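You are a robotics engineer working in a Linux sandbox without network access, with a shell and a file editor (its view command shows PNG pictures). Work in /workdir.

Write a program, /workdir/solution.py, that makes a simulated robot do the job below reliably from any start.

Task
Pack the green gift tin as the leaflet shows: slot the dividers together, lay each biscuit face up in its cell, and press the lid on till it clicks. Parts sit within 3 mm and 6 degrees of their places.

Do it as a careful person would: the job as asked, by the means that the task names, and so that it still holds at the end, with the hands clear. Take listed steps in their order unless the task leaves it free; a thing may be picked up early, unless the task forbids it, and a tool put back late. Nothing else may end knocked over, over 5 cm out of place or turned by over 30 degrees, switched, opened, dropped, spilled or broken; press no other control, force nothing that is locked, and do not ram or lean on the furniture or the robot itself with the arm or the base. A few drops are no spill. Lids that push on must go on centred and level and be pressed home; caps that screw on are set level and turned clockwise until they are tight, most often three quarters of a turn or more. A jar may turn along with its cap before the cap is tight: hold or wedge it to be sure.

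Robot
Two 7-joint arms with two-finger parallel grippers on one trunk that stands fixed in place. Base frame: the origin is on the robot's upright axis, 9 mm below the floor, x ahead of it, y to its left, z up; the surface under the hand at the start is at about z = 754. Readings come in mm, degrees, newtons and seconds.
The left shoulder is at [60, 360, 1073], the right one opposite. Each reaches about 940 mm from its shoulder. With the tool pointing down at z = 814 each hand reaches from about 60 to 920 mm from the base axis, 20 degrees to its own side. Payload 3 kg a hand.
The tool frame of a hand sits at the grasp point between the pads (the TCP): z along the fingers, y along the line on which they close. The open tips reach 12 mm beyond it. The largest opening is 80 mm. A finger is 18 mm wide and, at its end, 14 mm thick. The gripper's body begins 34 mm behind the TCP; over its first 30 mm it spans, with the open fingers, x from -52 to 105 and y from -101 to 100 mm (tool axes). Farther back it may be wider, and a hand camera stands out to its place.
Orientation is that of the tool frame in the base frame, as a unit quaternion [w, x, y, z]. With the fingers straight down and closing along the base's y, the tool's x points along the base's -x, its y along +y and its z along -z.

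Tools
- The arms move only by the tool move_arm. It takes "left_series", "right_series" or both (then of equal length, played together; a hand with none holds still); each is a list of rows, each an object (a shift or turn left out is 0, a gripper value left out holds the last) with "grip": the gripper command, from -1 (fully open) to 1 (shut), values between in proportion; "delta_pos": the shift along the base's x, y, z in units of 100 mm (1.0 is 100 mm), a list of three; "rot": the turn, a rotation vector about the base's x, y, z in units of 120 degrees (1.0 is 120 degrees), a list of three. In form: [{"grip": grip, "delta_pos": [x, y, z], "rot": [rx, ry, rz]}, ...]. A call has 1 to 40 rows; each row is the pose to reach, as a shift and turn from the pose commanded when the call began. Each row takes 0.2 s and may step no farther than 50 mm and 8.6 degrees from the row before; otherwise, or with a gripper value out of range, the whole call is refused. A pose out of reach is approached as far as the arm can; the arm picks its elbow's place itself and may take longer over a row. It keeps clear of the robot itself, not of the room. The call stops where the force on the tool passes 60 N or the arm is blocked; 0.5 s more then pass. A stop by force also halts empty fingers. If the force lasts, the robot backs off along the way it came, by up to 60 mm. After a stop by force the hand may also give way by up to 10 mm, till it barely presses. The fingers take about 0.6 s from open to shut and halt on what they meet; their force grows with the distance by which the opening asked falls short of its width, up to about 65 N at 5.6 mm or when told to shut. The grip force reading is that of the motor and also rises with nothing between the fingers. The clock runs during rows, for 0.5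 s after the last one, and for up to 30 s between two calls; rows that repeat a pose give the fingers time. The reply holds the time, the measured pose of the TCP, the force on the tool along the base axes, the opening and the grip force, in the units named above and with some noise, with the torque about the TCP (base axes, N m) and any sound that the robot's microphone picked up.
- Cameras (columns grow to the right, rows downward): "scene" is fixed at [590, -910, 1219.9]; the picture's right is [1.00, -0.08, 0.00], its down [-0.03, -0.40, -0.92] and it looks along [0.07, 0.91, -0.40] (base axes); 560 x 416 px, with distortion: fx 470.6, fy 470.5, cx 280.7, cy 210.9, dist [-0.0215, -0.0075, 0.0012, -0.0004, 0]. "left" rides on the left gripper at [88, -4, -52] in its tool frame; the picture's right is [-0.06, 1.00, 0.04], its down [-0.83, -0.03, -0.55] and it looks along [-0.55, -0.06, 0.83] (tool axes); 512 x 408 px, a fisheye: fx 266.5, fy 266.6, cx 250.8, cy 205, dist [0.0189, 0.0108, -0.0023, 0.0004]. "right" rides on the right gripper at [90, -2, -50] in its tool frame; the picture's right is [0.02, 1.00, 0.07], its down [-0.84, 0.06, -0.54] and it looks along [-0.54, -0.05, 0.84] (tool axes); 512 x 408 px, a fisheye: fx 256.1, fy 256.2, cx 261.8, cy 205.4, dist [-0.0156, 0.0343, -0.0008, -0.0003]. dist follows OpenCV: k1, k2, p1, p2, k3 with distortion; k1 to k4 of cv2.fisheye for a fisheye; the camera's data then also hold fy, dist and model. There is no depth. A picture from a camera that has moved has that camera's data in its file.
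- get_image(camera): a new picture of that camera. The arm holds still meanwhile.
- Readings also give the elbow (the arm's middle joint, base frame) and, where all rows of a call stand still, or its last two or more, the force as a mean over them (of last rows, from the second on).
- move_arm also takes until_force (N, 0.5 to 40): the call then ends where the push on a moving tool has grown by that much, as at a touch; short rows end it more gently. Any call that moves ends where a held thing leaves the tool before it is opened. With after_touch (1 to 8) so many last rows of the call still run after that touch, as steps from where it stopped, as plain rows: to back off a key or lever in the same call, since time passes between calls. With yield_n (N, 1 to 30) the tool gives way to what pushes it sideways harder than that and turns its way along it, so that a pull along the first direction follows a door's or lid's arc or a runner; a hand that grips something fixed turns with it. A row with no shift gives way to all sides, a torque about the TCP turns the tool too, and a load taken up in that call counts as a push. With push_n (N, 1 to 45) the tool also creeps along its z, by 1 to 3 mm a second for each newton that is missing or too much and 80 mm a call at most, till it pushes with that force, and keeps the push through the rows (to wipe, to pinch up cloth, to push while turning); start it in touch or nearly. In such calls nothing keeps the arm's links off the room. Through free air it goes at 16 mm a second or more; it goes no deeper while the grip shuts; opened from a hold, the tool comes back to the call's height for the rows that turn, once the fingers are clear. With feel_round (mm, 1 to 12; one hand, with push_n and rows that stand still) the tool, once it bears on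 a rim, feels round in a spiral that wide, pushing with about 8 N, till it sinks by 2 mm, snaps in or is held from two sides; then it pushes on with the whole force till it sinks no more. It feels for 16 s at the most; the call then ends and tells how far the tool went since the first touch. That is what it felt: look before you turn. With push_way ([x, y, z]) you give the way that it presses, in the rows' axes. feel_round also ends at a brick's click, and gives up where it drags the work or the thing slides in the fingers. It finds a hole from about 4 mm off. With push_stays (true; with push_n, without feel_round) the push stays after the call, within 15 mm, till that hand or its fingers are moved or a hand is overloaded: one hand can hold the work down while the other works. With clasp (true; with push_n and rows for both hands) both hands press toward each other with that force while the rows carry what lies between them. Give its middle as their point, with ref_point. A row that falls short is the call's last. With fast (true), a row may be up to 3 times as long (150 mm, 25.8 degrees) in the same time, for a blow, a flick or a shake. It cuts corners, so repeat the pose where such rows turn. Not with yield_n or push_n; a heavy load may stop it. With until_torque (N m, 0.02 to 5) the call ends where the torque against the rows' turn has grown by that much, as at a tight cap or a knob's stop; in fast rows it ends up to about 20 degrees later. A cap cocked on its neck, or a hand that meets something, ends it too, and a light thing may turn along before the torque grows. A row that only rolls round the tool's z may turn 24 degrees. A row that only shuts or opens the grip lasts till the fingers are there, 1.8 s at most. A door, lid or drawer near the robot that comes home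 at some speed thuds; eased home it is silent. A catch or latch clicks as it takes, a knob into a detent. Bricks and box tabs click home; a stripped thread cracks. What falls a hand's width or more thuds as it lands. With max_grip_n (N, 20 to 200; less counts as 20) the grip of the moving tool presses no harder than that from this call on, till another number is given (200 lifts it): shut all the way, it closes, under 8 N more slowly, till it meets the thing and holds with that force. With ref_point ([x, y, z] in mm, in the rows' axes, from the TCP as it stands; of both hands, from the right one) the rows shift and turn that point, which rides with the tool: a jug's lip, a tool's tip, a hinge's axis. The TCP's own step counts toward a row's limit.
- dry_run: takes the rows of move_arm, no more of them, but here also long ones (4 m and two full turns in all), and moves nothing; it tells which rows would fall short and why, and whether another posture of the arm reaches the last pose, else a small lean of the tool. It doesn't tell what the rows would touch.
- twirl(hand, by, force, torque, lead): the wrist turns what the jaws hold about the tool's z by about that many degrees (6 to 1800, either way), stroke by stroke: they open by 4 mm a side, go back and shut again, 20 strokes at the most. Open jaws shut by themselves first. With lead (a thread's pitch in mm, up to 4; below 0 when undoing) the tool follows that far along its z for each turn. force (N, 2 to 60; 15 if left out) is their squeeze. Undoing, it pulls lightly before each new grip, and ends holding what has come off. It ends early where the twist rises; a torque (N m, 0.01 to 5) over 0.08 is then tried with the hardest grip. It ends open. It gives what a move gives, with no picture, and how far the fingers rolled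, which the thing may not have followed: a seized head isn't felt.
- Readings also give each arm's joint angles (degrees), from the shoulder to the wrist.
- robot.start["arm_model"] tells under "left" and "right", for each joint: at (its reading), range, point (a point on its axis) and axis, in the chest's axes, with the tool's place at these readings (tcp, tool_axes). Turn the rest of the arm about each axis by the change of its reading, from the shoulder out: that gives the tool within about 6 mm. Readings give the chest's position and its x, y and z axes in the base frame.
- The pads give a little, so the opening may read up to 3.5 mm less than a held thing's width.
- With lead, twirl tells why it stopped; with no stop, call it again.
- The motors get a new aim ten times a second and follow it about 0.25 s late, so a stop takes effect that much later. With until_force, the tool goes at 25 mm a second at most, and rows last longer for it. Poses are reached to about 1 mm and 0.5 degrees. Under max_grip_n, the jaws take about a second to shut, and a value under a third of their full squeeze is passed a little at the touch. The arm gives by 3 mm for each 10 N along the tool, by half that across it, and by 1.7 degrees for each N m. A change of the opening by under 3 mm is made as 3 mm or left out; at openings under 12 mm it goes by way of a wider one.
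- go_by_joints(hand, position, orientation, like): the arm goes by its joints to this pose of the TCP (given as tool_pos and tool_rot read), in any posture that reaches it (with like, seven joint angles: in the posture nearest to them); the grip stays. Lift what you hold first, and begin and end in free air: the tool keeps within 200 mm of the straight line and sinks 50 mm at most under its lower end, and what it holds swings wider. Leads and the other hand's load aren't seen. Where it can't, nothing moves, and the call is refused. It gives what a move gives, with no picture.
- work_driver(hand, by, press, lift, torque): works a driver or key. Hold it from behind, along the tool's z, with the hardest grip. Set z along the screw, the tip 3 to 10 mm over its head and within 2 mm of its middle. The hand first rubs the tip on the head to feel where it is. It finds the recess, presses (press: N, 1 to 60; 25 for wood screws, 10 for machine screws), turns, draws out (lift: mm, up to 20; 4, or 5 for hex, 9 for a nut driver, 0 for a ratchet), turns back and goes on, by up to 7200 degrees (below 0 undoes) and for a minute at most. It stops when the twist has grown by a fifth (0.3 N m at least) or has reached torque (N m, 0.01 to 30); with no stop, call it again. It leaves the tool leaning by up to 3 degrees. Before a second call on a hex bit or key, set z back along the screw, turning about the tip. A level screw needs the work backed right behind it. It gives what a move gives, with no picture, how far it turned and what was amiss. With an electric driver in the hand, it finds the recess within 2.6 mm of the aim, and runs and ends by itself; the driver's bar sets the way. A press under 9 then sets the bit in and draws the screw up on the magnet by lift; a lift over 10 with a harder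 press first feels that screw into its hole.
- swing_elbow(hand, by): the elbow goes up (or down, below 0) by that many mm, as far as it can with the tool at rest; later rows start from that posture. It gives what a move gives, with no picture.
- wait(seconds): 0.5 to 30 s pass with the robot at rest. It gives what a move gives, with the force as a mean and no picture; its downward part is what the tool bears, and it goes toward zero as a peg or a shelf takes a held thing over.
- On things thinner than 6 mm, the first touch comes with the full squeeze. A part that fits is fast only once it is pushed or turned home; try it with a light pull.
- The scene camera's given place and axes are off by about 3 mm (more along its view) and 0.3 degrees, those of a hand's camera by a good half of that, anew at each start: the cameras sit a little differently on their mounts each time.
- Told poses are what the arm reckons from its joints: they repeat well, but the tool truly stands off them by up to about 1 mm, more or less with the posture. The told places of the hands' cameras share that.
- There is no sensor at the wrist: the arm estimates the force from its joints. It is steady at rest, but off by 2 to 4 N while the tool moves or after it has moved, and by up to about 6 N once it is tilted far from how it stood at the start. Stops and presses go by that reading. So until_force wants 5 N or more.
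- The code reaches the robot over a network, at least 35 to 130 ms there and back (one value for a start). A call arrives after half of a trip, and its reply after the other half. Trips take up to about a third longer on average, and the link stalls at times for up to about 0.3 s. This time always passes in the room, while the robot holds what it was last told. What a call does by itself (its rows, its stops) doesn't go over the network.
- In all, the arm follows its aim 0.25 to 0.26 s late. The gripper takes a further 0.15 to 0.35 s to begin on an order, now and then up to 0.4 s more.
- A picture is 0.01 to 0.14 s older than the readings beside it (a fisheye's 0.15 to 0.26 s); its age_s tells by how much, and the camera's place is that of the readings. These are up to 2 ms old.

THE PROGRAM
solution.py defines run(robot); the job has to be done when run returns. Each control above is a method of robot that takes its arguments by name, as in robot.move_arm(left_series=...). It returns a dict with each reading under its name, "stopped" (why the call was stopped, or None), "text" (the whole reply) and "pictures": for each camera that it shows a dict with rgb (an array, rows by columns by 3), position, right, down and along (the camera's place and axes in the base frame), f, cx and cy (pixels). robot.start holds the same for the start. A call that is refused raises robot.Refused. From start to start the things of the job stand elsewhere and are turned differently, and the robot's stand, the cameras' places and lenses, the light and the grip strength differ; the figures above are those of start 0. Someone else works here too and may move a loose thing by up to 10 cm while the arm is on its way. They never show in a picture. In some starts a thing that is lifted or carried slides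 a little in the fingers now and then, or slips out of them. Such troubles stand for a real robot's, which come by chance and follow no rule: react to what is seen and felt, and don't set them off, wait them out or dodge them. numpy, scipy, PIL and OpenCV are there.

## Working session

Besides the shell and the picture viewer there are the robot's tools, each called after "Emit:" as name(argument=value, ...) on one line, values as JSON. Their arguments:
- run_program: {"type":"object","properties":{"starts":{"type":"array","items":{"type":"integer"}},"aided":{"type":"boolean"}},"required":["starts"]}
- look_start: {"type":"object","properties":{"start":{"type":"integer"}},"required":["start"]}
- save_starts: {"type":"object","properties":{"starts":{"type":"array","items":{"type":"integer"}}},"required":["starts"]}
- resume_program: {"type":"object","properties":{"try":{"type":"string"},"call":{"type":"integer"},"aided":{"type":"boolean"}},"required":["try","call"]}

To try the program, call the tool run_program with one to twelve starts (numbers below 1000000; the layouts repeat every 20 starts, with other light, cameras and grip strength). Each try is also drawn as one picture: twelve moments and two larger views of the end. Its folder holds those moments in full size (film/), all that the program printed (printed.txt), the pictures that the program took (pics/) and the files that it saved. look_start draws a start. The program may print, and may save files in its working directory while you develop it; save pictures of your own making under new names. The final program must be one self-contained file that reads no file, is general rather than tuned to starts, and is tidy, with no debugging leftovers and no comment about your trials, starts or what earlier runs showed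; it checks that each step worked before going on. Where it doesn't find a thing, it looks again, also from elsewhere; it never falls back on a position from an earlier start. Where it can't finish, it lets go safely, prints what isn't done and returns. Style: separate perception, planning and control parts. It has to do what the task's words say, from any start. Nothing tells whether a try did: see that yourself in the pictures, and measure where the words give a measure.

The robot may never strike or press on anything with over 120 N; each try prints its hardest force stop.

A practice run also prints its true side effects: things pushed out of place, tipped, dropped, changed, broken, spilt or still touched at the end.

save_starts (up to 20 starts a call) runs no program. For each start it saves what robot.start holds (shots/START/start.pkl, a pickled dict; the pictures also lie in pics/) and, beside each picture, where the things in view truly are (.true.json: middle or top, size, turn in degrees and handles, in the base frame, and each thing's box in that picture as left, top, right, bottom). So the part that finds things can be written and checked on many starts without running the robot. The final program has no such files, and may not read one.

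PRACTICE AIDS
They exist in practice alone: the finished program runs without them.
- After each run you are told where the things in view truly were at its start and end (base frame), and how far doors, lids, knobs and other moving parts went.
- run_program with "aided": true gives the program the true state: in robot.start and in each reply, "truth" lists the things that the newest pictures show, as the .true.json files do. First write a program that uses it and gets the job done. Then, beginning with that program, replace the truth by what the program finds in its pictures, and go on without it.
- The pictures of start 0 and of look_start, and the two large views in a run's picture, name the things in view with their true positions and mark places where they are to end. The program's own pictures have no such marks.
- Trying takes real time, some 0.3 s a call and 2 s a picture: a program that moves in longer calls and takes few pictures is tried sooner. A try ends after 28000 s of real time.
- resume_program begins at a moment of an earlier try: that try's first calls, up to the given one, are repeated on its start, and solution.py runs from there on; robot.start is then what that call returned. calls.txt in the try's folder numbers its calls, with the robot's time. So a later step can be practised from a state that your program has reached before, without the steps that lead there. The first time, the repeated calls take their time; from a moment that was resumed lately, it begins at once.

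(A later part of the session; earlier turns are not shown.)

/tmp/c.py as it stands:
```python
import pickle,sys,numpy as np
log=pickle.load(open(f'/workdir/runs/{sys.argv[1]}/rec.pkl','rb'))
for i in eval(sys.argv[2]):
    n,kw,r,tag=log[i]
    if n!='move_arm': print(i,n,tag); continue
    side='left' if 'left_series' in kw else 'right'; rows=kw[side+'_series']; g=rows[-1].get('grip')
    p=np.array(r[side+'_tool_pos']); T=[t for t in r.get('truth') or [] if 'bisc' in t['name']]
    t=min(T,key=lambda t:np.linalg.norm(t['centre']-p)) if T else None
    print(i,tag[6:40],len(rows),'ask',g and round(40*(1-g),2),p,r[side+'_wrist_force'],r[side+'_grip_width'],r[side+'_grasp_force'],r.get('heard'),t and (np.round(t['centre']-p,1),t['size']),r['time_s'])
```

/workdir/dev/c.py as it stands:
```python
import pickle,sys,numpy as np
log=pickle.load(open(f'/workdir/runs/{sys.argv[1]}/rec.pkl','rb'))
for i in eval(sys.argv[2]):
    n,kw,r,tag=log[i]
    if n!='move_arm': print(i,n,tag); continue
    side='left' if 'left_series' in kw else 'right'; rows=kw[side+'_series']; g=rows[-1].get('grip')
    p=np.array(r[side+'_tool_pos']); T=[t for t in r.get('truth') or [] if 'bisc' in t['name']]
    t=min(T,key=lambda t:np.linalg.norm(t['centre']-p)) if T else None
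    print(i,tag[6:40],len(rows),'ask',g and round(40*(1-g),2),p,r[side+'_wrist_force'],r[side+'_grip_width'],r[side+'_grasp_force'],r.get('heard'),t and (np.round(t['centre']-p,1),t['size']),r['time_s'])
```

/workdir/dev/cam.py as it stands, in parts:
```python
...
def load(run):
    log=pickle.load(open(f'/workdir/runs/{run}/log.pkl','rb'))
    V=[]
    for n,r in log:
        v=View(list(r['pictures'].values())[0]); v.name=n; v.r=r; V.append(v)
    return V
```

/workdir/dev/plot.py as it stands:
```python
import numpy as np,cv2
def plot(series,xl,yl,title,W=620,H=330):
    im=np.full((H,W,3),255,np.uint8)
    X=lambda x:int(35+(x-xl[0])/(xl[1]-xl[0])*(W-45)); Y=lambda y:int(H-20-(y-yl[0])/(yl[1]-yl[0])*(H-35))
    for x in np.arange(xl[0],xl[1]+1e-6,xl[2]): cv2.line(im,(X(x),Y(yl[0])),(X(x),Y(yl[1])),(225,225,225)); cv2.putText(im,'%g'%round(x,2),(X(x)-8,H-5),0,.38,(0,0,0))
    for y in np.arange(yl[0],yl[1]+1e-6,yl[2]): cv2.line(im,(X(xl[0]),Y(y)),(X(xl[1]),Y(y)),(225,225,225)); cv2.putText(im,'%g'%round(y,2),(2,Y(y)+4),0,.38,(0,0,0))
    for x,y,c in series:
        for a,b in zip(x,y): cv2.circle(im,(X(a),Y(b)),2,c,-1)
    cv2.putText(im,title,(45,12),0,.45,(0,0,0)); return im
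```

```bash
cd /workdir && cat dev/ex11.py; cat dev/g2.py
```

```text
def run(robot):
    import pickle
    P=Packer(robot); A=P.arm=P.arms['right']; out=[]; rng=np.random.default_rng(int(robot.start['left_tool_pos'][0]*10))
    P.go(hand_pose([660,-200,1070],0,-10)); T=robot.get_image(camera='right')['truth']
    B=sorted([t for t in T if 'bisc' in t['name']],key=lambda t:flat_distance(t['centre'],A.reach.shoulder))
    tin=[t for t in T+robot.start['truth'] if 'green gift' in t['name']][0]
    s=tin['size'][0]/194; w=45.5*s; P.table=tin['foot_top_z'][0]
    tinp=Pose(at_height(tin['centre'],tin['foot_top_z'][1]),about_z(tin['yaw']))
    modes=[('free',2.3),('cap',2.5),('cap',3.7),('cap',45)]*2
    n=int(rng.integers(8))
    for k,b in enumerate(B):
      try:
        top=at_height(b['centre'],b['foot_top_z'][1])
        opt=grasps(11*s,ALL_ROUND,[(0.,-10.,-18.)[k%3]])
        hs=Pose(top,np.eye(3))*opt
        c=A.reach.cost(hs.raised(20))+crowding(hs,w+14,[at_height(o['centre'],o['foot_top_z'][1]) for o in B if o is not b],np.zeros((0,3)),tinp,s)
        if not np.isfinite(c.min()): continue
        g=opt[c.argmin()]
        P.go((Pose(top,np.eye(3))*g).raised(32),w+9)
        def now(): return at_height(min([t for t in REC.log[-1][2]['truth'] if 'bisc' in t['name']],key=lambda t:flat_distance(t['centre'],top))['centre'],top[2])
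        robot.get_image(camera='right')
        if flat_distance(now(),top)>35: continue
        top=now(); h=Pose(top,np.eye(3))*g
        A.move(h.raised(18))
        if not A.lower(h): continue
        A.heard=''
        for rep in range(24):
            cond,pinch=modes[n%8]; n+=1
            so=rng.uniform(2.5,10)
            A._send([(Pose(now(),about_z(rng.uniform(-4,4)))*g)]*2,w+so,max_grip_n=200); so2=A.opening-w
            ask=max(0,w-pinch+rng.uniform(-1,1)*(.3 if cond=='free' else .55)) if pinch<9 else 0.; mx=20 if 'cap' in cond else 200
            A._send([A.aim]*3,ask,max_grip_n=mx)
            out.append((k,rep,cond,pinch,round(A.opening-w,1),A.squeeze,A.heard,round(float(g.lean)),len(REC.log)-1,round(w-ask,2),round(so,2),round(so2,1)))
            if A.heard: break
            A._send([A.aim]*2,w+14,max_grip_n=200)
        A._send([A.aim]*2,w+9)
      except Trouble as e: print(e)
    pickle.dump(out,open('out.pkl','wb'))
_s=Arm._send
def _send(self,*a,**k):
    try: return _s(self,*a,**k)
    except Trouble: return 'left'
Arm._send=_send
import pickle,sys,glob; sys.path.insert(0,'dev')
from plot import *; from sheet import sheet
ims=[]
for f in sorted(glob.glob(f'runs/{sys.argv[1]}_*/out.pkl')):
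    o=pickle.load(open(f,'rb')); k=np.median([x[5]/(x[4]+x[9]) for x in o if x[2]=='free' and not x[6] and x[5]>1] or [0])
    S=[]
    for m,b,c in (('free',0,(150,150,255)),('cap',0,(170,170,170)),('free',1,(0,0,255)),('cap',1,(255,0,0))):
        q=[x for x in o if x[2]==m and bool(x[6])==b]
        for d in ([(0,0)] if not b else [(.04,0),(-.04,0),(0,.03),(0,-.03)]): S.append(([x[11]+d[0] for x in q],[min(x[9],4.7)+d[1] for x in q],c))
    ims.append(plot(S,(1,11,1),(1.5,5,.5),f[5:17]+' k %.1f n %d'%(k,len(o)),450,260))
sheet(ims,'view/p.png',3)
```

```bash
cd /workdir && ls runs | wc -l && cat > dev/allgrips.py <<'E'
import pickle,glob,numpy as np,os
rows=[]
for f in sorted(glob.glob('/workdir/runs/*/rec.pkl')):
    try: log=pickle.load(open(f,'rb'))
    except Exception as e: print(f,e); continue
    run=f.split('/')[-2]; sc=None
    for l in log:
        for t in l[2].get('truth') or []:
            if 'green gift' in t['name']: sc=t['size'][0]/194
        if sc: break
    if not sc: continue
    cap={'left':200,'right':200}; last=log[0][2]; ask0={'left':80,'right':80}
    for i,l in enumerate(log):
        n,kw,r=l[:3]
        if n=='move_arm':
            for side in('left','right'):
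                if side+'_series' not in kw: continue
                if 'max_grip_n' in kw: prevcap=cap[side]; cap[side]=kw['max_grip_n']
                else: prevcap=cap[side]
                gs=[x['grip'] for x in kw[side+'_series'] if 'grip' in x]
                ask=40*(1-gs[-1]) if gs else None
                p=np.array(last[side+'_tool_pos']); T=[t for t in last.get('truth') or [] if 'bisc' in t['name']]
                t=min(T,key=lambda t:np.linalg.norm(t['centre']-p)) if T else None
                near=t is not None and np.linalg.norm(t['centre']-p)<20
                br='crash' in str(r.get('heard'))
                if (ask is not None and near and ask<45.5*sc and last[side+'_grip_width']>45.5*sc+1) or br:
                    rows.append(dict(run=run,i=i,side=side,sc=sc,ask=ask,cap=cap[side],prevcap=prevcap,o0=last[side+'_grip_width'],ask0=ask0[side],o1=r[side+'_grip_width'],f=r[side+'_grasp_force'],br=br,kind=t and t['name'][:4],d=t and np.round(t['centre']-p,1),dt=r['time_s']-last['time_s'],n=len(gs),tag=l[3] if len(l)>3 else '',near=near,yaw=t and t['yaw'],q=last[side+'_tool_rot'],stop=r['stopped']))
                if ask is not None: ask0[side]=ask
        if 'left_tool_pos' in r: last=r
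pickle.dump(rows,open('/workdir/dev/grips.pkl','wb'))
E
python3 dev/allgrips.py && python3 - <<'E'
import pickle,numpy as np,collections
R=pickle.load(open('/workdir/dev/grips.pkl','rb'))
G=collections.defaultdict(list)
for r in R: G[r['run'][:3]].append(r)
for k,v in G.items():
    print(k,len(v),sum(r['br'] for r in v),collections.Counter((r['cap'],None if r['ask'] is None else round(min(45.5*r['sc']-r['ask'],9)*2)/2) for r in v).most_common(6))
E
```

```text
73
009 18 2 [((20, 9.0), 18)]
010 12 3 [((200, 0.5), 1), ((200, 1.0), 1), ((200, 1.5), 1), ((200, 2.0), 1), ((200, 2.5), 1), ((200, 3.0), 1)]
012 63 1 [((200, 2.0), 62), ((200, None), 1)]
013 63 2 [((200, 2.0), 63)]
014 8 3 [((200, 1.0), 8)]
019 602 4 [((20, 2.0), 299), ((20, 3.0), 264), ((20, 2.5), 39)]
020 19 1 [((20, 2.5), 8), ((20, 1.5), 6), ((20, 2.0), 5)]
021 417 29 [((200, 1.5), 105), ((20, 1.5), 104), ((20, 2.0), 82), ((200, 2.0), 75), ((200, 2.5), 30), ((20, 2.5), 21)]
023 1087 35 [((20, 9.0), 275), ((200, 2.5), 151), ((20, 4.0), 136), ((20, 2.5), 128), ((200, 2.0), 121), ((20, 3.5), 115)]
024 36 3 [((20, 2.5), 18), ((20, 2.0), 9), ((20, 3.0), 8), ((200, None), 1)]
```

```bash
cd /workdir && python3 - <<'E'
import pickle,numpy as np,collections
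R=pickle.load(open('/workdir/dev/grips.pkl','rb'))
for r in R:
    if r['br']: print(r['run'],r['i'],r['side'][0],r['kind'],'cap',r['cap'],'pinch',r['ask'] is not None and round(45.5*r['sc']-r['ask'],2),'o0-w %.1f'%(r['o0']-45.5*r['sc']),'o1-ask',r['ask'] is not None and round(r['o1']-r['ask'],1),r['f'],'dt %.1f'%r['dt'],r['d'],(r['stop'] or '')[11:17],(r['stop'] or '')[30:80])
E
```

```text
009_start6 358 r apri cap 20 pinch 45.5 o0-w 9.5 o1-ask 26.8 0.2 dt 1.4 [  0.1   0.2 -14.1] row 2   the force on the tool passed its limit at 112 N (
009_start6 450 r rasp cap 20 pinch 45.5 o0-w 9.9 o1-ask 15.2 0.1 dt 2.0 [  0.1  -0.3 -13.4] row 3   the held thing left the tool; the commanded pose 
010_start6 29 r choc cap 200 pinch 7.5 o0-w 7.1 o1-ask -2.4 0.4 dt 1.7 [ -0.9   0.2 -13.6] row 3   the held thing left the tool; the commanded pose 
010_start6 35 r choc cap 20 pinch -1.0 o0-w 5.8 o1-ask -0.3 0.3 dt 1.6 [ -8.1  -5.7 -20.3]  
010_start6 43 r choc cap 20 pinch 45.5 o0-w 4.7 o1-ask 0.4 0.1 dt 2.8 [ 25.8 -36.6 -20.6] row 3   the held thing left the tool; the commanded pose 
012_start101 290 l apri cap 200 pinch False o0-w -21.5 o1-ask False 39.0 dt 0.8 [ 19.3 -55.4 -58.7]  
013_start112 276 r apri cap 200 pinch 2.21 o0-w 9.9 o1-ask -1.0 0.0 dt 1.5 [ 3.7  1.7 -9.9] row 3   the held thing left the tool; the commanded pose 
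013_start112 289 l rasp cap 200 pinch 2.21 o0-w 9.6 o1-ask -1.0 0.1 dt 1.3 [-0.5  0.4 -8.4] row 3  the held thing left the tool; the commanded pose i
014_start204 202 l choc cap 200 pinch 0.97 o0-w 9.0 o1-ask -0.5 0.0 dt 2.0 [ 2.8 -0.9 -8.6] row 3  the held thing left the tool; the commanded pose i
014_start204 263 r choc cap 200 pinch 1.02 o0-w 9.2 o1-ask -0.5 0.2 dt 1.9 [ 2.1 -5.2 -9.9] row 3   the held thing left the tool; the commanded pose 
014_start204 382 r choc cap 200 pinch 1.02 o0-w 9.2 o1-ask -0.4 0.0 dt 2.0 [  2.3   3.  -10.8] row 3   the held thing left the tool; the commanded pose 
019_start107 313 r choc cap 20 pinch 3.06 o0-w 8.7 o1-ask -2.2 0.1 dt 1.7 [ -2.3  -0.4 -10.2] row 3   the held thing left the tool; the commanded pose 
019_start107 344 r apri cap 20 pinch 2.92 o0-w 9.3 o1-ask -2.5 0.0 dt 1.6 [ -3.4  -1.5 -10.6] row 3   the held thing left the tool; the commanded pose 
019_start112 384 r apri cap 20 pinch 2.93 o0-w 9.3 o1-ask -0.6 0.0 dt 2.1 [-0.3  2.1 -9.5] row 3   the held thing left the tool; the commanded pose 
019_start112 392 r choc cap 20 pinch 2.95 o0-w 9.3 o1-ask -0.6 0.1 dt 2.4 [ -2.1  -0.2 -11.2] row 3   the held thing left the tool; the commanded pose 
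020_start212 215 r choc cap 20 pinch 1.66 o0-w 8.9 o1-ask 0.3 0.0 dt 1.7 [  2.5   0.6 -10.1] row 3   the held thing left the tool; the commanded pose 
021_start109 35 r apri cap 20 pinch 1.26 o0-w 2.7 o1-ask 0.0 0.0 dt 1.3 [ -1.   -1.1 -10.1] row 3   the held thing left the tool; the commanded pose 
021_start109 44 r apri cap 200 pinch 1.61 o0-w 2.7 o1-ask -1.6 4.5 dt 1.5 [ -3.8  -2.1 -11.2] row 3   the held thing left the tool; the commanded pose 
021_start109 66 r rasp cap 20 pinch 1.27 o0-w 8.5 o1-ask -0.3 0.1 dt 1.8 [-0.4 -0.1 -9.2] row 3   the held thing left the tool; the commanded pose 
021_start109 138 r choc cap 200 pinch 1.4 o0-w 2.7 o1-ask 1.3 13.5 dt 2.3 [ -1.9   1.7 -10.6]  
021_start109 195 r choc cap 20 pinch 1.35 o0-w 3.0 o1-ask 0.8 12.3 dt 2.0 [ -3.6   0.  -11. ]  
021_start109 204 r choc cap 200 pinch 1.62 o0-w 2.3 o1-ask 1.1 13.6 dt 1.9 [-0.3 -0.8 -9.5]  
021_start109 215 r choc cap 200 pinch 2.28 o0-w 9.7 o1-ask 1.8 18.9 dt 1.7 [ -2.3   0.6 -10.5]  
021_start109 231 r apri cap 20 pinch 1.63 o0-w 10.4 o1-ask 1.1 8.5 dt 2.5 [ -3.5   2.1 -10.8]  
021_start112 10 r choc cap 200 pinch 1.67 o0-w 2.7 o1-ask -0.1 0.0 dt 1.3 [ 0.3  0.2 -9.8] row 2   the force on the tool passed its limit at 88 N (t
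021_start112 44 r apri cap 200 pinch 1.34 o0-w 2.7 o1-ask 0.2 0.0 dt 1.4 [-2.1 -0.3 -9.7] row 3   the held thing left the tool; the commanded pose 
021_start112 63 r choc cap 200 pinch 1.86 o0-w 2.4 o1-ask 0.1 0.0 dt 1.6 [ -3.   -2.5 -11.4] row 2   the force on the tool passed its limit at 142 N (
021_start112 74 r choc cap 200 pinch 1.5 o0-w 8.7 o1-ask 1.2 13.6 dt 1.8 [ -0.1   1.2 -10.2]  
021_start112 107 r apri cap 200 pinch 1.37 o0-w 9.6 o1-ask 1.1 13.6 dt 2.2 [ -1.4  -0.1 -10.5]  
021_start112 134 r rasp cap 200 pinch 2.23 o0-w 2.1 o1-ask 1.4 18.1 dt 1.7 [ -3.6  -1.3 -11.6]  
021_start112 149 r apri cap 20 pinch 1.33 o0-w 2.4 o1-ask 1.1 8.4 dt 1.8 [ 0.1  0.3 -9.5]  
021_start112 158 r choc cap 200 pinch 1.38 o0-w 2.7 o1-ask -0.1 61.9 dt 2.0 [ -1.6  -0.1 -11.9] row 3   the held thing left the tool; the commanded pose 
021_start112 191 r apri cap 200 pinch 1.75 o0-w 2.4 o1-ask 1.2 14.0 dt 2.1 [ -2.    3.1 -10.6]  
021_start116 163 r rasp cap 200 pinch 1.28 o0-w 8.7 o1-ask -9.6 0.1 dt 1.9 [ -2.9  -3.  -10.7] row 3   the held thing left the tool; the commanded pose 
021_start116 440 r choc cap 200 pinch 1.27 o0-w 8.7 o1-ask -0.0 0.1 dt 1.8 [ -1.9  -0.5 -11.1] row 3   the held thing left the tool; the commanded pose 
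021_start200 106 r choc cap 20 pinch 1.36 o0-w 9.4 o1-ask -9.4 0.1 dt 2.3 [ -3.6  -1.3 -11.1] row 3   the held thing left the tool; the commanded pose 
021_start200 305 r apri cap 20 pinch 2.29 o0-w 8.4 o1-ask -1.7 0.1 dt 1.3 [ -3.6  -1.6 -10.4] row 3   the held thing left the tool; the commanded pose 
021_start212 10 r choc cap 200 pinch 1.45 o0-w 2.8 o1-ask -0.1 0.5 dt 1.7 [ -0.4  -0.7 -10.5] row 3   the held thing left the tool; the commanded pose 
021_start212 32 r apri cap 20 pinch 1.54 o0-w 8.9 o1-ask -0.7 0.0 dt 1.9 [-2.2  1.6 -9.8] row 3   the held thing left the tool; the commanded pose 
021_start212 51 r choc cap 20 pinch 1.87 o0-w 8.7 o1-ask 0.3 0.0 dt 1.9 [ -3.6  -1.6 -11.8] row 3   the held thing left the tool; the commanded pose 
021_start212 70 r choc cap 20 pinch 1.58 o0-w 8.7 o1-ask 1.4 12.6 dt 2.6 [ -0.1  -0.2 -10.4]  
021_start212 103 r apri cap 20 pinch 1.44 o0-w 8.9 o1-ask 1.3 7.8 dt 2.7 [ -1.9  -1.9 -10.4]  
021_start212 128 r apri cap 200 pinch 1.98 o0-w 9.3 o1-ask 1.4 8.4 dt 2.1 [-0.6  0.8 -9.2]  
021_start212 165 r choc cap 20 pinch 1.87 o0-w 2.4 o1-ask 1.5 12.8 dt 2.1 [ -2.2  -0.9 -11.1]  
021_start212 174 r apri cap 200 pinch 1.88 o0-w 2.6 o1-ask 1.3 7.5 dt 2.2 [ -3.    2.6 -10.8]  
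023_start102 9 r choc cap 20 pinch 45.5 o0-w 8.5 o1-ask 7.7 21.7 dt 2.2 [-0.1 -0.2 -9.6]  
023_start102 26 r apri cap 20 pinch 45.5 o0-w 5.6 o1-ask 17.9 21.6 dt 2.1 [ -2.    0.3 -10. ]  
023_start102 360 r choc cap 20 pinch 45.5 o0-w 6.1 o1-ask 17.7 22.0 dt 2.2 [ -2.8  -0.8 -10.3]  
023_start102 377 r rasp cap 20 pinch 45.5 o0-w 7.1 o1-ask 45.2 22.2 dt 1.6 [ -3.9  -1.5 -10.2]  
023_start107 45 r apri cap 20 pinch 43.86 o0-w 8.7 o1-ask 34.4 0.1 dt 1.7 [-0.2  0.  -8.6] row 3   the held thing left the tool; the commanded pose 
023_start107 185 r choc cap 20 pinch 3.31 o0-w 4.8 o1-ask -2.0 0.0 dt 1.7 [ -2.9  -2.2 -10.7] row 3   the held thing left the tool; the commanded pose 
023_start107 199 r choc cap 200 pinch 2.56 o0-w 2.6 o1-ask -2.4 0.1 dt 1.1 [ -2.1   0.  -10. ] row 3   the held thing left the tool; the commanded pose 
023_start107 270 r apri cap 20 pinch 3.2 o0-w 4.5 o1-ask 2.7 21.7 dt 1.8 [ -2.7  -2.  -10.5]  
023_start107 404 r apri cap 20 pinch 43.86 o0-w 5.4 o1-ask 43.4 21.3 dt 2.0 [ -1.6  -1.3 -10.6]  
023_start109 50 r apri cap 200 pinch 2.43 o0-w 9.7 o1-ask -1.6 0.1 dt 1.1 [ -2.3  -1.1 -10. ] row 2   the held thing left the tool; the commanded pose 
023_start109 88 r apri cap 20 pinch 42.22 o0-w 6.2 o1-ask 30.4 0.0 dt 1.8 [ -3.8  -1.5 -11.1] row 3   the held thing left the tool; the commanded pose 
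023_start109 256 r choc cap 200 pinch -14.0 o0-w -0.5 o1-ask 0.4 0.1 dt 0.9 [ -3.5   0.5 -11.2] row 1   the force on the tool passed its limit at 517 N (
023_start112 258 r choc cap 200 pinch 2.49 o0-w 9.6 o1-ask -1.7 0.0 dt 1.0 [ 0.  -0.4 -9.9] row 3   the held thing left the tool; the commanded pose 
023_start112 356 r rasp cap 20 pinch 3.03 o0-w 7.2 o1-ask -0.5 0.1 dt 1.4 [ -4.1  -1.3 -11. ] row 1   the held thing left the tool; the commanded pose 
023_start112 373 r apri cap 20 pinch 2.91 o0-w 3.3 o1-ask -0.6 0.0 dt 1.1 [-0.1  0.2 -8.6] row 3   the held thing left the tool; the commanded pose 
023_start112 381 r choc cap 20 pinch 3.47 o0-w 6.3 o1-ask 2.9 17.7 dt 1.6 [ -2.3  -1.1 -11.7]  
023_start112 455 r apri cap 20 pinch 1.97 o0-w 4.2 o1-ask 1.4 13.9 dt 2.0 [ -2.7   2.8 -10.8]  
023_start209 101 r apri cap 20 pinch 42.22 o0-w 7.5 o1-ask 35.5 0.2 dt 1.6 [ -3.6  -1.1 -11.2] row 3   the held thing left the tool; the commanded pose 
023_start209 118 r rasp cap 20 pinch 42.22 o0-w 7.3 o1-ask 20.9 0.0 dt 1.7 [-0.2  0.  -9.7] row 3   the held thing left the tool; the commanded pose 
023_start209 237 r choc cap 20 pinch 42.22 o0-w 8.6 o1-ask 34.8 0.0 dt 1.6 [ -3.7   0.7 -10.9] row 3   the held thing left the tool; the commanded pose 
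023_start209 254 r choc cap 20 pinch 42.22 o0-w 2.4 o1-ask 41.6 17.4 dt 2.1 [ 0.2  0.  -9.7]  
023_start209 271 r choc cap 20 pinch 42.22 o0-w 8.6 o1-ask 41.6 17.5 dt 2.3 [ -1.8  -0.2 -10.5]  
023_start209 288 r apri cap 20 pinch 42.22 o0-w 9.5 o1-ask 41.6 19.3 dt 1.9 [ -3.1   2.6 -11.1]  
023_start212 498 r apri cap 20 pinch 4.17 o0-w 3.4 o1-ask 0.7 0.1 dt 1.2 [-0.7 -0.1 -9.4] row 2   the held thing left the tool; the commanded pose 
023_start212 524 r choc cap 20 pinch 3.05 o0-w 3.6 o1-ask -0.2 0.1 dt 1.4 [ -2.2   0.3 -10.7]  
023_start212 538 r apri cap 200 pinch 2.11 o0-w 5.3 o1-ask -0.7 0.0 dt 1.3 [ -2.9   3.1 -10.3] row 3   the held thing left the tool; the commanded pose 
023_start301 9 r choc cap 20 pinch 42.92 o0-w 9.0 o1-ask 28.6 0.1 dt 2.0 [ -0.5   0.2 -10.2] row 3   the held thing left the tool; the commanded pose 
023_start301 182 r apri cap 20 pinch 42.92 o0-w 3.7 o1-ask 31.7 0.1 dt 1.3 [-0.4 -0.1 -9.3] row 3   the held thing left the tool; the commanded pose 
023_start301 199 r rasp cap 20 pinch 42.92 o0-w 3.7 o1-ask 26.8 0.0 dt 1.8 [ -2.   -0.5 -10. ] row 3   the held thing left the tool; the commanded pose 
023_start301 299 r apri cap 20 pinch 42.92 o0-w 7.5 o1-ask 42.2 20.1 dt 2.4 [ -2.   -0.9 -10. ]  
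023_start312 402 r rasp cap 20 pinch 43.15 o0-w 5.2 o1-ask 27.9 0.0 dt 1.5 [ -3.   -2.2 -10.9] row 3   the held thing left the tool; the commanded pose 
023_start312 416 r apri cap 20 pinch 3.88 o0-w 7.3 o1-ask -1.8 0.0 dt 1.5 [-0.4 -0.1 -8.9] row 2   the force on the tool passed its limit at 102 N (
023_start312 425 r choc cap 20 pinch 43.15 o0-w 6.4 o1-ask 28.2 0.2 dt 1.2 [ -2.   -0.2 -11.2] row 1   the held thing left the tool; the commanded pose 
023_start314 180 r choc cap 200 pinch 2.09 o0-w 5.3 o1-ask -2.7 0.1 dt 1.4 [ -3.9  -1.2 -10.1] row 3   the held thing left the tool; the commanded pose 
023_start314 245 r apri cap 200 pinch 2.5 o0-w 4.8 o1-ask -1.5 0.0 dt 1.5 [ 0.3  0.2 -8.7] row 3   the force on the tool passed its limit at 76 N (t
024_start200 241 r apri cap 20 pinch 2.94 o0-w 8.1 o1-ask -1.7 0.1 dt 1.7 [ -4.3  -3.6 -10.3] row 3   the held thing left the tool; the commanded pose 
024_start205 228 l choc cap 200 pinch False o0-w -48.3 o1-ask False 16.4 dt 1.2 [  1.7  -1.1 -22.5]  
024_start217 354 l apri cap 20 pinch 2.5 o0-w 9.0 o1-ask -1.1 0.1 dt 2.3 [  0.2  -0.2 -10. ] row 3  the held thing left the tool; the commanded pose i
```

```bash
cd /workdir && cat > dev/mine.py <<'E'
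import pickle,numpy as np,collections
from scipy.spatial.transform import Rotation
R=[r for r in pickle.load(open('/workdir/dev/grips.pkl','rb')) if r['ask'] is not None and r['near'] and 45.5*r['sc']>r['ask']]
for r in R:
    w,x,y,z=r['q']; M=Rotation.from_quat([x,y,z,w]).as_matrix(); r['rel']=(np.degrees(np.arctan2(M[1,1],M[0,1]))-r['yaw'])%360; r['lean']=np.degrees(np.arccos(-M[2,2])); r['p']=45.5*r['sc']-r['ask']; r['start']=int(r['run'].split('start')[1])
def tab(key,S=R):
    G=collections.defaultdict(list)
    for r in S: G[key(r)].append(r['br'])
    print(' '.join('%s:%d/%d'%(k,sum(v),len(v)) for k,v in sorted(G.items())))
E
python3 - <<'E'
exec(open('/workdir/dev/mine.py').read())
for P in (30,22.5,45,60,90,36,20,15):
    print(P,end=' '); tab(lambda r:int((r['rel']+P/12)%P/P*6))
tab(lambda r:r['kind']); tab(lambda r:int(round(r['lean']/9)))
# held width vs relative yaw
for P in (30,22.5,45,60,90,180,36,20,15):
    S=[r for r in R if not r['br'] and r['cap']==20 and r['p']>9]
    m={s:np.mean([r['o1'] for r in S if r['start']==s]) for s in set(r['start'] for r in S)}
    c=np.mean([(r['o1']-m[r['start']])*np.exp(2j*np.pi*r['rel']/P) for r in S]); print(P,round(2*abs(c),3),end='; ')
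print()
for s in sorted(set(r['start'] for r in R)):
    S=[r for r in R if r['start']==s]
    if len(S)<40: continue
    F=[r for r in S if not r['br'] and r['p']<2.8 and r['f']>1]
    print(s,'k %.1f'%np.median([r['f']/(r['o1']-r['ask']) for r in F]),'f/p %.1f'%np.median([r['f']/r['p'] for r in F]),'held-w %.2f'%np.mean([r['o1']-45.5*r['sc'] for r in F]),end=' ')
    tab(lambda r:('c' if r['cap']==20 else 'f')+str(min(9,int(r['p']*2)/2)),S)
E
```

```text
30 0:16/292 1:11/336 2:7/328 3:12/316 4:20/510 5:12/538
22.5 0:11/350 1:7/283 2:14/376 3:23/605 4:14/355 5:9/351
45 0:10/317 1:7/442 2:12/325 3:9/354 4:20/398 5:20/484
60 0:15/355 1:4/212 2:17/291 3:12/400 4:12/427 5:18/635
90 0:10/336 1:11/363 2:16/406 3:10/350 4:13/424 5:18/441
36 0:16/522 1:18/506 2:10/303 3:12/308 4:13/304 5:9/377
20 0:20/312 1:11/361 2:13/364 3:10/428 4:11/456 5:13/399
15 0:19/298 1:14/371 2:17/406 3:9/422 4:10/452 5:9/371
apri:34/1052 choc:34/1022 rasp:10/246<string>:5: RuntimeWarning: invalid value encountered in arccos
Traceback (most recent call last):
  File "<stdin>", line 4, in <module>
  File "<string>", line 8, in tab
  File "<stdin>", line 4, in <lambda>
ValueError: cannot convert float NaN to integer
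```

```bash
cd /workdir && sed -i 's/np.arccos(-M\[2,2\])/np.arccos(min(1,-M[2,2]))/' dev/mine.py && python3 - <<'E'
exec(open('/workdir/dev/mine.py').read())
tab(lambda r:int(round(r['lean']/9)))
for P in (30,22.5,45,60,90,180,36,20,15):
    S=[r for r in R if not r['br'] and r['cap']==20 and r['p']>9]
    m={s:np.mean([r['o1'] for r in S if r['start']==s]) for s in set(r['start'] for r in S)}
    c=np.mean([(r['o1']-m[r['start']])*np.exp(2j*np.pi*r['rel']/P) for r in S]); print(P,round(2*abs(c),3),end='; ')
print()
for s in sorted(set(r['start'] for r in R)):
    S=[r for r in R if r['start']==s]
    if len(S)<40: continue
    F=[r for r in S if not r['br'] and r['p']<2.8 and r['f']>1]
    print(s,'k %.1f'%np.median([r['f']/(r['o1']-r['ask']) for r in F]),'f/p %.1f'%np.median([r['f']/r['p'] for r in F]),'held-w %.2f'%np.mean([r['o1']-45.5*r['sc'] for r in F]),end=' ')
    tab(lambda r:('c' if r['cap']==20 else 'f')+str(min(9,int(r['p']*2)/2)),S)
print()
for s in sorted(set(r['start'] for r in R)):
    F=[r for r in R if r['start']==s and not r['br'] and r['p']<2.8 and r['f']>1]
    if F: print(s,'%.1f'%np.median([r['f']/r['p'] for r in F]),end='; ')
E
ls dev; cat dev/ex8.py | head -60
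```

```text
0:25/814 1:24/822 2:27/677 3:2/7
30 0.027; 22.5 0.234; 45 0.008; 60 0.062; 90 0.068; 180 0.103; 36 0.064; 20 0.032; 15 0.01; 
6 k 4.1 f/p 3.4 held-w -0.31 c1.5:0/44 c2.0:0/45 c2.5:0/64 c3.0:0/27 c9:2/9 f0.5:0/1 f1.0:0/1 f1.5:0/1 f2.0:0/1 f2.5:0/1 f3.0:0/1 f3.5:0/1 f4.5:0/1 f5.5:0/1 f7.5:1/1
102 k 2.3 f/p 2.3 held-w -0.01 c1.5:0/29 c2.0:0/49 c2.5:0/73 c3.0:0/20 c3.5:0/11 c4.0:0/12 c9:4/28 f2.0:0/32 f2.5:0/5
107 k 7.9 f/p 6.3 held-w -0.40 c1.5:0/38 c2.0:0/59 c2.5:1/71 c3.0:3/34 c3.5:0/14 c4.0:0/11 c9:2/37 f2.0:0/36 f2.5:1/9
109 k 9.7 f/p 7.4 held-w -0.48 c1.0:3/6 c1.5:1/10 c2.0:0/17 c2.5:0/13 c3.0:0/7 c3.5:0/10 c4.0:0/1 c9:1/18 f1.0:1/6 f1.5:2/8 f2.0:2/40
112 k 9.0 f/p 7.3 held-w -0.44 c1.0:1/4 c1.5:1/42 c2.0:0/51 c2.5:3/61 c3.0:2/37 c3.5:0/10 c4.0:0/9 c9:0/34 f1.0:3/7 f1.5:4/5 f2.0:4/47 f2.5:0/5
116 k 9.6 f/p 6.8 held-w -0.48 c1.0:0/22 c1.5:0/23 c2.0:0/24 f1.0:2/19 f1.5:0/22 f2.0:0/37
200 k 9.1 f/p 7.0 held-w -0.42 c1.0:1/17 c1.5:0/28 c2.0:1/34 c2.5:1/8 f1.0:0/23 f1.5:0/21 f2.0:0/31
209 k 5.0 f/p 4.4 held-w -0.22 c1.5:0/3 c2.0:0/7 c2.5:0/9 c3.0:0/7 c3.5:0/10 c4.0:0/4 c9:6/20 f2.0:0/19 f2.5:0/1
212 k 7.2 f/p 5.8 held-w -0.39 c1.0:1/2 c1.5:5/16 c2.0:0/28 c2.5:0/21 c3.0:1/16 c3.5:0/18 c4.0:1/10 c9:0/41 f1.0:1/6 f1.5:2/7 f2.0:1/44 f2.5:0/3
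301 k 4.7 f/p 4.3 held-w -0.29 c1.5:0/1 c2.0:0/11 c2.5:0/7 c3.0:0/6 c3.5:0/13 c4.0:0/4 c9:4/22 f2.0:0/19 f2.5:0/2
312 k 6.0 f/p 4.9 held-w -0.41 c1.5:0/2 c2.0:0/18 c2.5:0/16 c3.0:0/12 c3.5:1/16 c4.0:0/11 c9:2/38 f2.0:0/31 f2.5:0/6
314 k 8.1 f/p 6.6 held-w -0.51 c1.5:0/1 c2.0:0/16 c2.5:0/16 c3.0:0/13 c3.5:0/14 c4.0:0/12 c9:0/37 f2.0:1/29 f2.5:1/8

6 3.4; 100 2.1; 101 3.7; 102 2.3; 103 4.4; 104 3.1; 107 6.3; 109 7.4; 111 6.4; 112 7.3; 114 4.6; 115 5.3; 116 6.8; 117 7.0; 119 4.2; 200 7.0; 203 5.3; 204 6.5; 205 3.1; 209 4.4; 210 2.5; 212 5.8; 217 6.4; 218 6.4; 301 4.3; 312 4.9; 314 6.6; aided.py
allgrips.py
base.py
bias.py
c.py
calls.py
cam.py
data.py
ex1.py
ex10.py
ex11.py
ex2.py
ex3.py
ex4.py
ex5.py
ex6.py
ex7.py
ex8.py
ex9.py
g.py
g2.py
give.py
grips.pkl
m1.py
mine.py
mk_bis.py
montage.py
plot.py
rec.py
rel.py
sheet.py
t_at.py
t_cal.py
t_cards.py
t_cell.py
t_hand.py
t_scal.py
t_spot.py
truth.py

def run(robot):
    import pickle
    P=Packer(robot); A=P.arm=P.arms['right']; out=[]; rng=np.random.default_rng(int(robot.start['left_tool_pos'][0]*10))
    P.go(hand_pose([660,-200,1070],0,-10)); T=robot.get_image(camera='right')['truth']
    B=sorted([t for t in T if 'bisc' in t['name']],key=lambda t:flat_distance(t['centre'],A.reach.shoulder))
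    tin=[t for t in T+robot.start['truth'] if 'green gift' in t['name']][0]
    s=tin['size'][0]/194; w=45.5*s; P.table=tin['foot_top_z'][0]
    tinp=Pose(at_height(tin['centre'],tin['foot_top_z'][1]),about_z(tin['yaw']))
    modes=[(c,p) for p in (2.0,2.9) for c in ('y','mid','x','fresh')]
    n=int(rng.integers(8))
    for k,b in enumerate(B):
      try:
        top=at_height(b['centre'],b['foot_top_z'][1])
        opt=grasps(11*s,ALL_ROUND,[(0.,-10.,-18.)[k%3]])
        hs=Pose(top,np.eye(3))*opt
        c=A.reach.cost(hs.raised(20))+crowding(hs,w+9,[at_height(o['centre'],o['foot_top_z'][1]) for o in B if o is not b],np.zeros((0,3)),tinp,s)
        if not np.isfinite(c.min()): continue
        g=opt[c.argmin()]
        P.go((Pose(top,np.eye(3))*g).raised(32),w+9)
        def now(): return at_height(min([t for t in REC.log[-1][2]['truth'] if 'bisc' in t['name']],key=lambda t:flat_distance(t['centre'],top))['centre'],top[2])
        robot.get_image(camera='right')
        if flat_distance(now(),top)>35: continue
        top=now(); h=Pose(top,np.eye(3))*g
        A.move(h.raised(18))
        if not A.lower(h): continue
        A.heard=''
        for rep in range(20):
            cond,pinch=modes[n%8]; n+=1
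            off=3.3*(1 if (top-now())@h.R[:,1]>0 else -1)
            if cond!='mid': h2=(Pose(now(),np.eye(3))*g).moved((cond=='y')*off*h.R[:,1]+(cond=='x')*rng.choice([-3.5,3.5])*np.cross(UP,h.R[:,1]))
            elif rep==0: h2=h
            if cond=='fresh': A.move(h2.raised(18)); A.lower(h2)
            else: A._send([h2]*2)
            A._send([A.aim]*3,w-pinch+rng.uniform(-.2,.2),max_grip_n=20)
            out.append((k,rep,cond,pinch,round(A.opening-w,1),A.squeeze,A.heard,round(float(g.lean)),len(REC.log)-1))
            if A.heard: break
            A._send([A.aim]*2,w+9)
        A._send([A.aim]*2,w+9)
      except Trouble as e: print(e)
    pickle.dump(out,open('out.pkl','wb'))
_s=Arm._send
def _send(self,*a,**k):
    try: return _s(self,*a,**k)
    except Trouble: return 'left'
Arm._send=_send
```

```bash
cd /workdir && python3 - <<'E'
exec(open('/workdir/dev/mine.py').read())
for s in (102,109,112,212,116,200,209):
  for nm,f in (('c<2',lambda r:r['cap']==20 and r['p']<2),('f<2',lambda r:r['cap']!=20 and r['p']<2),('c2-3',lambda r:r['cap']==20 and 2<r['p']<3),('f2-3',lambda r:r['cap']!=20 and 2<r['p']<3),('c9',lambda r:r['p']>9)):
    S=[r for r in R if r['start']==s and f(r) and r['n']==3]
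    if len(S)>5: print(s,'%.3f'%S[0]['sc'],nm,np.percentile([r['dt'] for r in S if not r['br']],[0,25,50,75,100]).round(1),[round(r['dt'],1) for r in S if r['br']],'f',np.percentile([r['f'] for r in S if not r['br']],[0,50,100]))
E
python3 dev/c.py 021_start212 "range(64,74)"; python3 dev/c.py 021_start212 "range(100,106)"; python3 - <<'E'
import pickle
log=pickle.load(open('/workdir/runs/021_start212/rec.pkl','rb'))
for i in (68,70,71): print(log[i][2]['text'][:900]); print()
E
```

```text
102 1.000 c<2 [1.4 1.5 1.6 1.6 2.1] [] f [4.  4.6 5.3]
102 1.000 c2-3 [1.4 1.5 1.6 1.6 2.1] [] f [3.2 6.  8.7]
102 1.000 f2-3 [1.4 1.5 1.6 1.6 1.9] [] f [3.5 5.5 6.9]
102 1.000 c9 [1.4 1.6 1.7 2.  2.3] [2.2, 2.1, 2.2, 1.6] f [21.4 22.1 22.4]
109 0.928 c<2 [1.2 1.8 2.  2.1 2.2] [1.3, 1.8, 2.0, 2.5] f [14.3  16.05 17.3 ]
109 0.928 f<2 [1.2 1.4 1.5 1.8 2. ] [1.5, 2.3, 1.9] f [ 7.3 12.7 17.6]
109 0.928 c2-3 [1.2 1.6 1.8 2.  2.3] [] f [12.6 17.3 19. ]
109 0.928 f2-3 [1.2 1.4 1.6 1.7 1.9] [1.7, 1.1] f [ 9.7 14.7 19. ]
109 0.928 c9 [1.6 1.8 2.  2.  2.2] [1.8] f [15.5 17.6 19. ]
112 0.948 c<2 [1.5 1.8 2.  2.2 2.5] [1.8, 2.0] f [ 9.6 14.9 18.1]
112 0.948 f<2 [1.2 1.4 1.4 1.4 1.5] [1.3, 1.4, 1.6, 1.8, 2.2, 2.0, 2.1] f [ 7.2  8.2 16.9]
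112 0.948 c2-3 [1.3 1.7 1.9 2.  2.6] [2.1, 2.4, 1.1] f [11.3 16.4 19.3]
112 0.948 f2-3 [1.1 1.4 1.5 1.6 1.8] [1.5, 1.3, 1.7, 1.0] f [10.2  17.65 19.2 ]
112 0.948 c9 [1.6 1.8 1.9 2.1 2.2] [] f [15.6 17.5 19.3]
212 0.948 c<2 [1.1 1.2 1.9 2.3 2.5] [1.7, 1.9, 1.9, 2.6, 2.7, 2.1] f [ 7.4 11.3 15.7]
212 0.948 f<2 [1.1 1.4 1.6 1.6 1.6] [1.7, 2.1, 2.2] f [ 6.5   7.55 10.8 ]
212 0.948 c2-3 [1.1 1.6 1.8 2.  2.5] [] f [10.7 14.8 18.7]
212 0.948 f2-3 [1.2 1.4 1.6 1.6 2. ] [1.3] f [ 7.7  12.85 14.9 ]
212 0.948 c9 [1.5 1.7 1.8 2.  2.2] [] f [15.5 16.9 18.5]
116 0.938 c<2 [1.1 1.6 1.7 1.9 2.4] [] f [ 0.  10.5 16.9]
116 0.938 f<2 [1.1 1.5 1.8 1.8 2.5] [1.9, 1.8] f [ 5.4 13.2 14.5]
116 0.938 c2-3 [1.1 1.2 1.4 1.7 2.2] [] f [ 9.6 14.4 18.4]
116 0.938 f2-3 [1.1 1.4 1.4 1.6 1.8] [] f [ 9.5 14.7 19.1]
200 1.000 c<2 [1.1 1.5 1.7 2.  2.3] [2.3] f [ 0. 11. 14.]
200 1.000 f<2 [1.2 1.4 1.7 1.8 2.3] [] f [ 5.1 12.9 15.3]
200 1.000 c2-3 [1.1 1.2 1.6 1.8 2.2] [1.3, 1.7] f [ 9.1 14.7 19.5]
200 1.000 f2-3 [1.1 1.2 1.4 1.5 1.8] [] f [10.6 14.3 18.8]
209 0.928 c2-3 [1.4 1.6 1.6 1.8 2. ] [] f [ 8.1  10.95 15.2 ]
209 0.928 f2-3 [1.4 1.6 1.6 1.7 2. ] [] f [ 8.  10.8 11.3]
209 0.928 c9 [1.6 1.7 1.9 2.2 2.3] [1.6, 1.7, 1.6, 2.1, 2.3, 1.9] f [16.8 18.4 19.6]
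64 _send 2 ask 51.61 [ 668.1 -225.1  758.3] [1.0, -1.2, 0.8] 52.1 0.1 None (array([ -0.1,   0.1, -10.3]), [44.0, 44.0, 15.0]) 85.1
65 _send 2 ask None [ 668.2 -225.1  758.3] [0.2, -1.9, 0.9] 52.1 0.1 None (array([ -0.2,   0.1, -10.3]), [44.0, 44.0, 15.0]) 86.1
66 _send 2 ask 44.87 [ 668.2 -225.2  758.3] [0.2, -1.8, 0.8] 44.9 0.0 None (array([ -0.2,   0.2, -10.3]), [44.0, 44.0, 15.0]) 87.3
67 _send 3 ask 40.87 [ 668.1 -225.2  758.3] [0.2, -1.7, 0.9] 42.8 12.5 None (array([ -0.1,   0.2, -10.3]), [44.0, 44.0, 15.0]) 88.7
68 _send 2 ask 52.08 [ 668.2 -225.2  758.3] [0.2, -1.9, 0.8] 51.9 0.2 None (array([ -0.2,   0.2, -10.3]), [44.0, 44.0, 15.0]) 90.3
69 _send 2 ask None [ 668.1 -224.8  758.4] [0.4, -0.9, 0.7] 51.9 0.0 None (array([ -0.1,  -0.2, -10.4]), [44.0, 44.0, 15.0]) 91.2
70 _send 3 ask 41.57 [ 668.2 -224.8  758.4] [0.4, -0.9, 0.9] 43.0 12.6 crash (array([ -0.2,  -0.2, -10.4]), [44.0, 44.0, 15.0]) 93.8
71 _send 2 ask 52.15 [ 668.2 -224.8  758.4] [0.4, -0.9, 0.9] 52.1 0.0 None (array([ -0.2,  -0.2, -10.4]), [44.0, 44.0, 15.0]) 95.1
72 _send<<genexpr><_follow<move<trave 4 ask None [ 667.6 -225.7  834.8] [0.1, -2.0, 1.8] 52.1 0.1 None (array([  0.4,   0.7, -86.8]), [44.0, 44.0, 15.0]) 96.5
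73 _send<<genexpr><_follow<move<trave 6 ask 52.15 [ 680.9 -150.4  790.3] [0.4, -0.5, 0.4] 52.1 0.1 None (array([ -0.9,  -0.6, -42.3]), [44.0, 44.0, 14.0]) 98.3
100 _send 3 ask 40.92 [ 681.5 -150.1  758.4] [1.0, 2.0, 0.5] 43.0 12.9 None (array([ -1.5,  -0.9, -10.4]), [44.0, 44.0, 14.0]) 131.8
101 _send 2 ask 52.16 [ 681.5 -150.1  758.4] [0.9, 2.0, 0.6] 52.1 0.1 None (array([ -1.5,  -0.9, -10.4]), [44.0, 44.0, 14.0]) 133.0
102 _send 2 ask None [ 681.9 -149.1  758.4] [1.8, 1.4, 1.5] 52.1 0.0 None (array([ -1.9,  -1.9, -10.4]), [44.0, 44.0, 14.0]) 134.0
103 _send 3 ask 41.71 [ 681.9 -149.   758.4] [1.8, 1.4, 1.5] 43.0 7.8 crash (array([ -2.9,  -1. , -10.4]), [44.0, 44.0, 14.0]) 136.7
104 _send 2 ask 52.15 [ 681.9 -149.1  758.5] [1.8, 1.4, 1.5] 52.1 0.1 None (array([ -2.9,  -0.9, -10.5]), [44.0, 44.0, 14.0]) 137.9
105 _send<<genexpr><_follow<move<trave 4 ask None [ 681.4 -149.5  835.3] [0.8, 0.0, 2.9] 52.1 0.1 None (array([ -2.4,  -0.5, -87.3]), [44.0, 44.0, 14.0]) 139.3
time_s: 90.3
left_tool_pos: [409.5, 503.7, 1035.6]
left_tool_rot: [0.0, 0.0, 1.0, 0.0]
left_wrist_force: [-1.5, -0.1, 1.0]
left_mean force: [-1.74, 0.07, 1.08]
left_torque: [0.08, -0.21, 0.03]
left_grip_width: 80.0
left_grasp_force: 0.0
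left_joint angles: [-9.2, -28.3, -12.9, 151.9, -7.3, 56.0, -16.5]
left_elbow: [-21.0, 366.1, 1389.1]
right_tool_pos: [668.2, -225.2, 758.3]
right_tool_rot: [-0.001, -0.081, 0.997, 0.003]
right_wrist_force: [0.2, -1.9, 0.8]
right_mean force: [0.17, -1.84, 0.82]
right_torque: [0.23, 0.09, -0.17]
right_grip_width: 51.9
right_grasp_force: 0.2
right_joint angles: [8.4, 41.5, 4.0, 108.4, -4.6, 30.4, 6.0]
right_elbow: [327.0, -314.8, 1255.1]
right joints allow a turn about the tool's z of: [150.0, -250.0]
chest position: [-0.1, -0.2, 1072.9]
chest axes: [[1.0, 0.0, 0.0], [0.0, 1.0, 0.0], [0.0, 0.0, 1.0]]

time_s: 93.8
left_tool_pos: [409.5, 503.7, 1035.6]
left_tool_rot: [0.0, 0.0, 1.0, 0.0]
left_wrist_force: [-1.7, 0.1, 1.0]
left_mean force: [-1.81, 0.12, 1.06]
left_torque: [0.1, -0.2, 0.02]
left_grip_width: 80.0
left_grasp_force: 0.1
left_joint angles: [-9.2, -28.3, -12.9, 151.9, -7.3, 56.0, -16.5]
left_elbow: [-21.0, 366.1, 1389.1]
right_tool_pos: [668.2, -224.8, 758.4]
right_tool_rot: [-0.001, -0.13, 0.991, 0.003]
right_wrist_force: [0.4, -0.9, 0.9]
right_mean force: [0.33, -0.92, 0.81]
right_torque: [0.18, 0.06, -0.16]
right_grip_width: 43.0
right_grasp_force: 12.6
right_joint angles: [7.4, 41.5, 5.0, 108.3, -6.0, 30.5, 1.4]
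right_elbow: [328.0, -317.9, 1255.2]
right joints allow a turn about the tool's z of: [150.0, -240.0]
chest position: [-0.1, -0.2, 1072.9]
chest axes: [[1.0, 0.0, 0.0], [0.0, 1.0, 0.0], [0.0, 0.0, 1.0]]
heard: crash

time_s: 95.1
left_tool_pos: [409.5, 503.7, 1035.6]
left_tool_rot: [0.0, 0.0, 1.0, 0.0]
left_wrist_force: [-1.9, 0.2, 1.1]
left_mean force: [-1.82, 0.14, 1.04]
left_torque: [0.08, -0.24, 0.03]
left_grip_width: 80.0
left_grasp_force: 0.1
left_joint angles: [-9.2, -28.3, -12.9, 151.9, -7.3, 56.0, -16.5]
left_elbow: [-21.0, 366.1, 1389.1]
right_tool_pos: [668.2, -224.8, 758.4]
right_tool_rot: [-0.001, -0.13, 0.991, 0.003]
right_wrist_force: [0.4, -0.9, 0.9]
right_mean force: [0.34, -0.91, 0.8]
right_torque: [0.17, 0.05, -0.16]
right_grip_width: 52.1
right_grasp_force: 0.0
right_joint angles: [7.4, 41.5, 5.0, 108.3, -6.0, 30.5, 1.4]
right_elbow: [328.0, -317.9, 1255.2]
right joints allow a turn about the tool's z of: [150.0, -240.0]
chest position: [-0.1, -0.2, 1072.9]
chest axes: [[1.0, 0.0, 0.0], [0.0, 1.0, 0.0], [0.0, 0.0, 1.0]]
```

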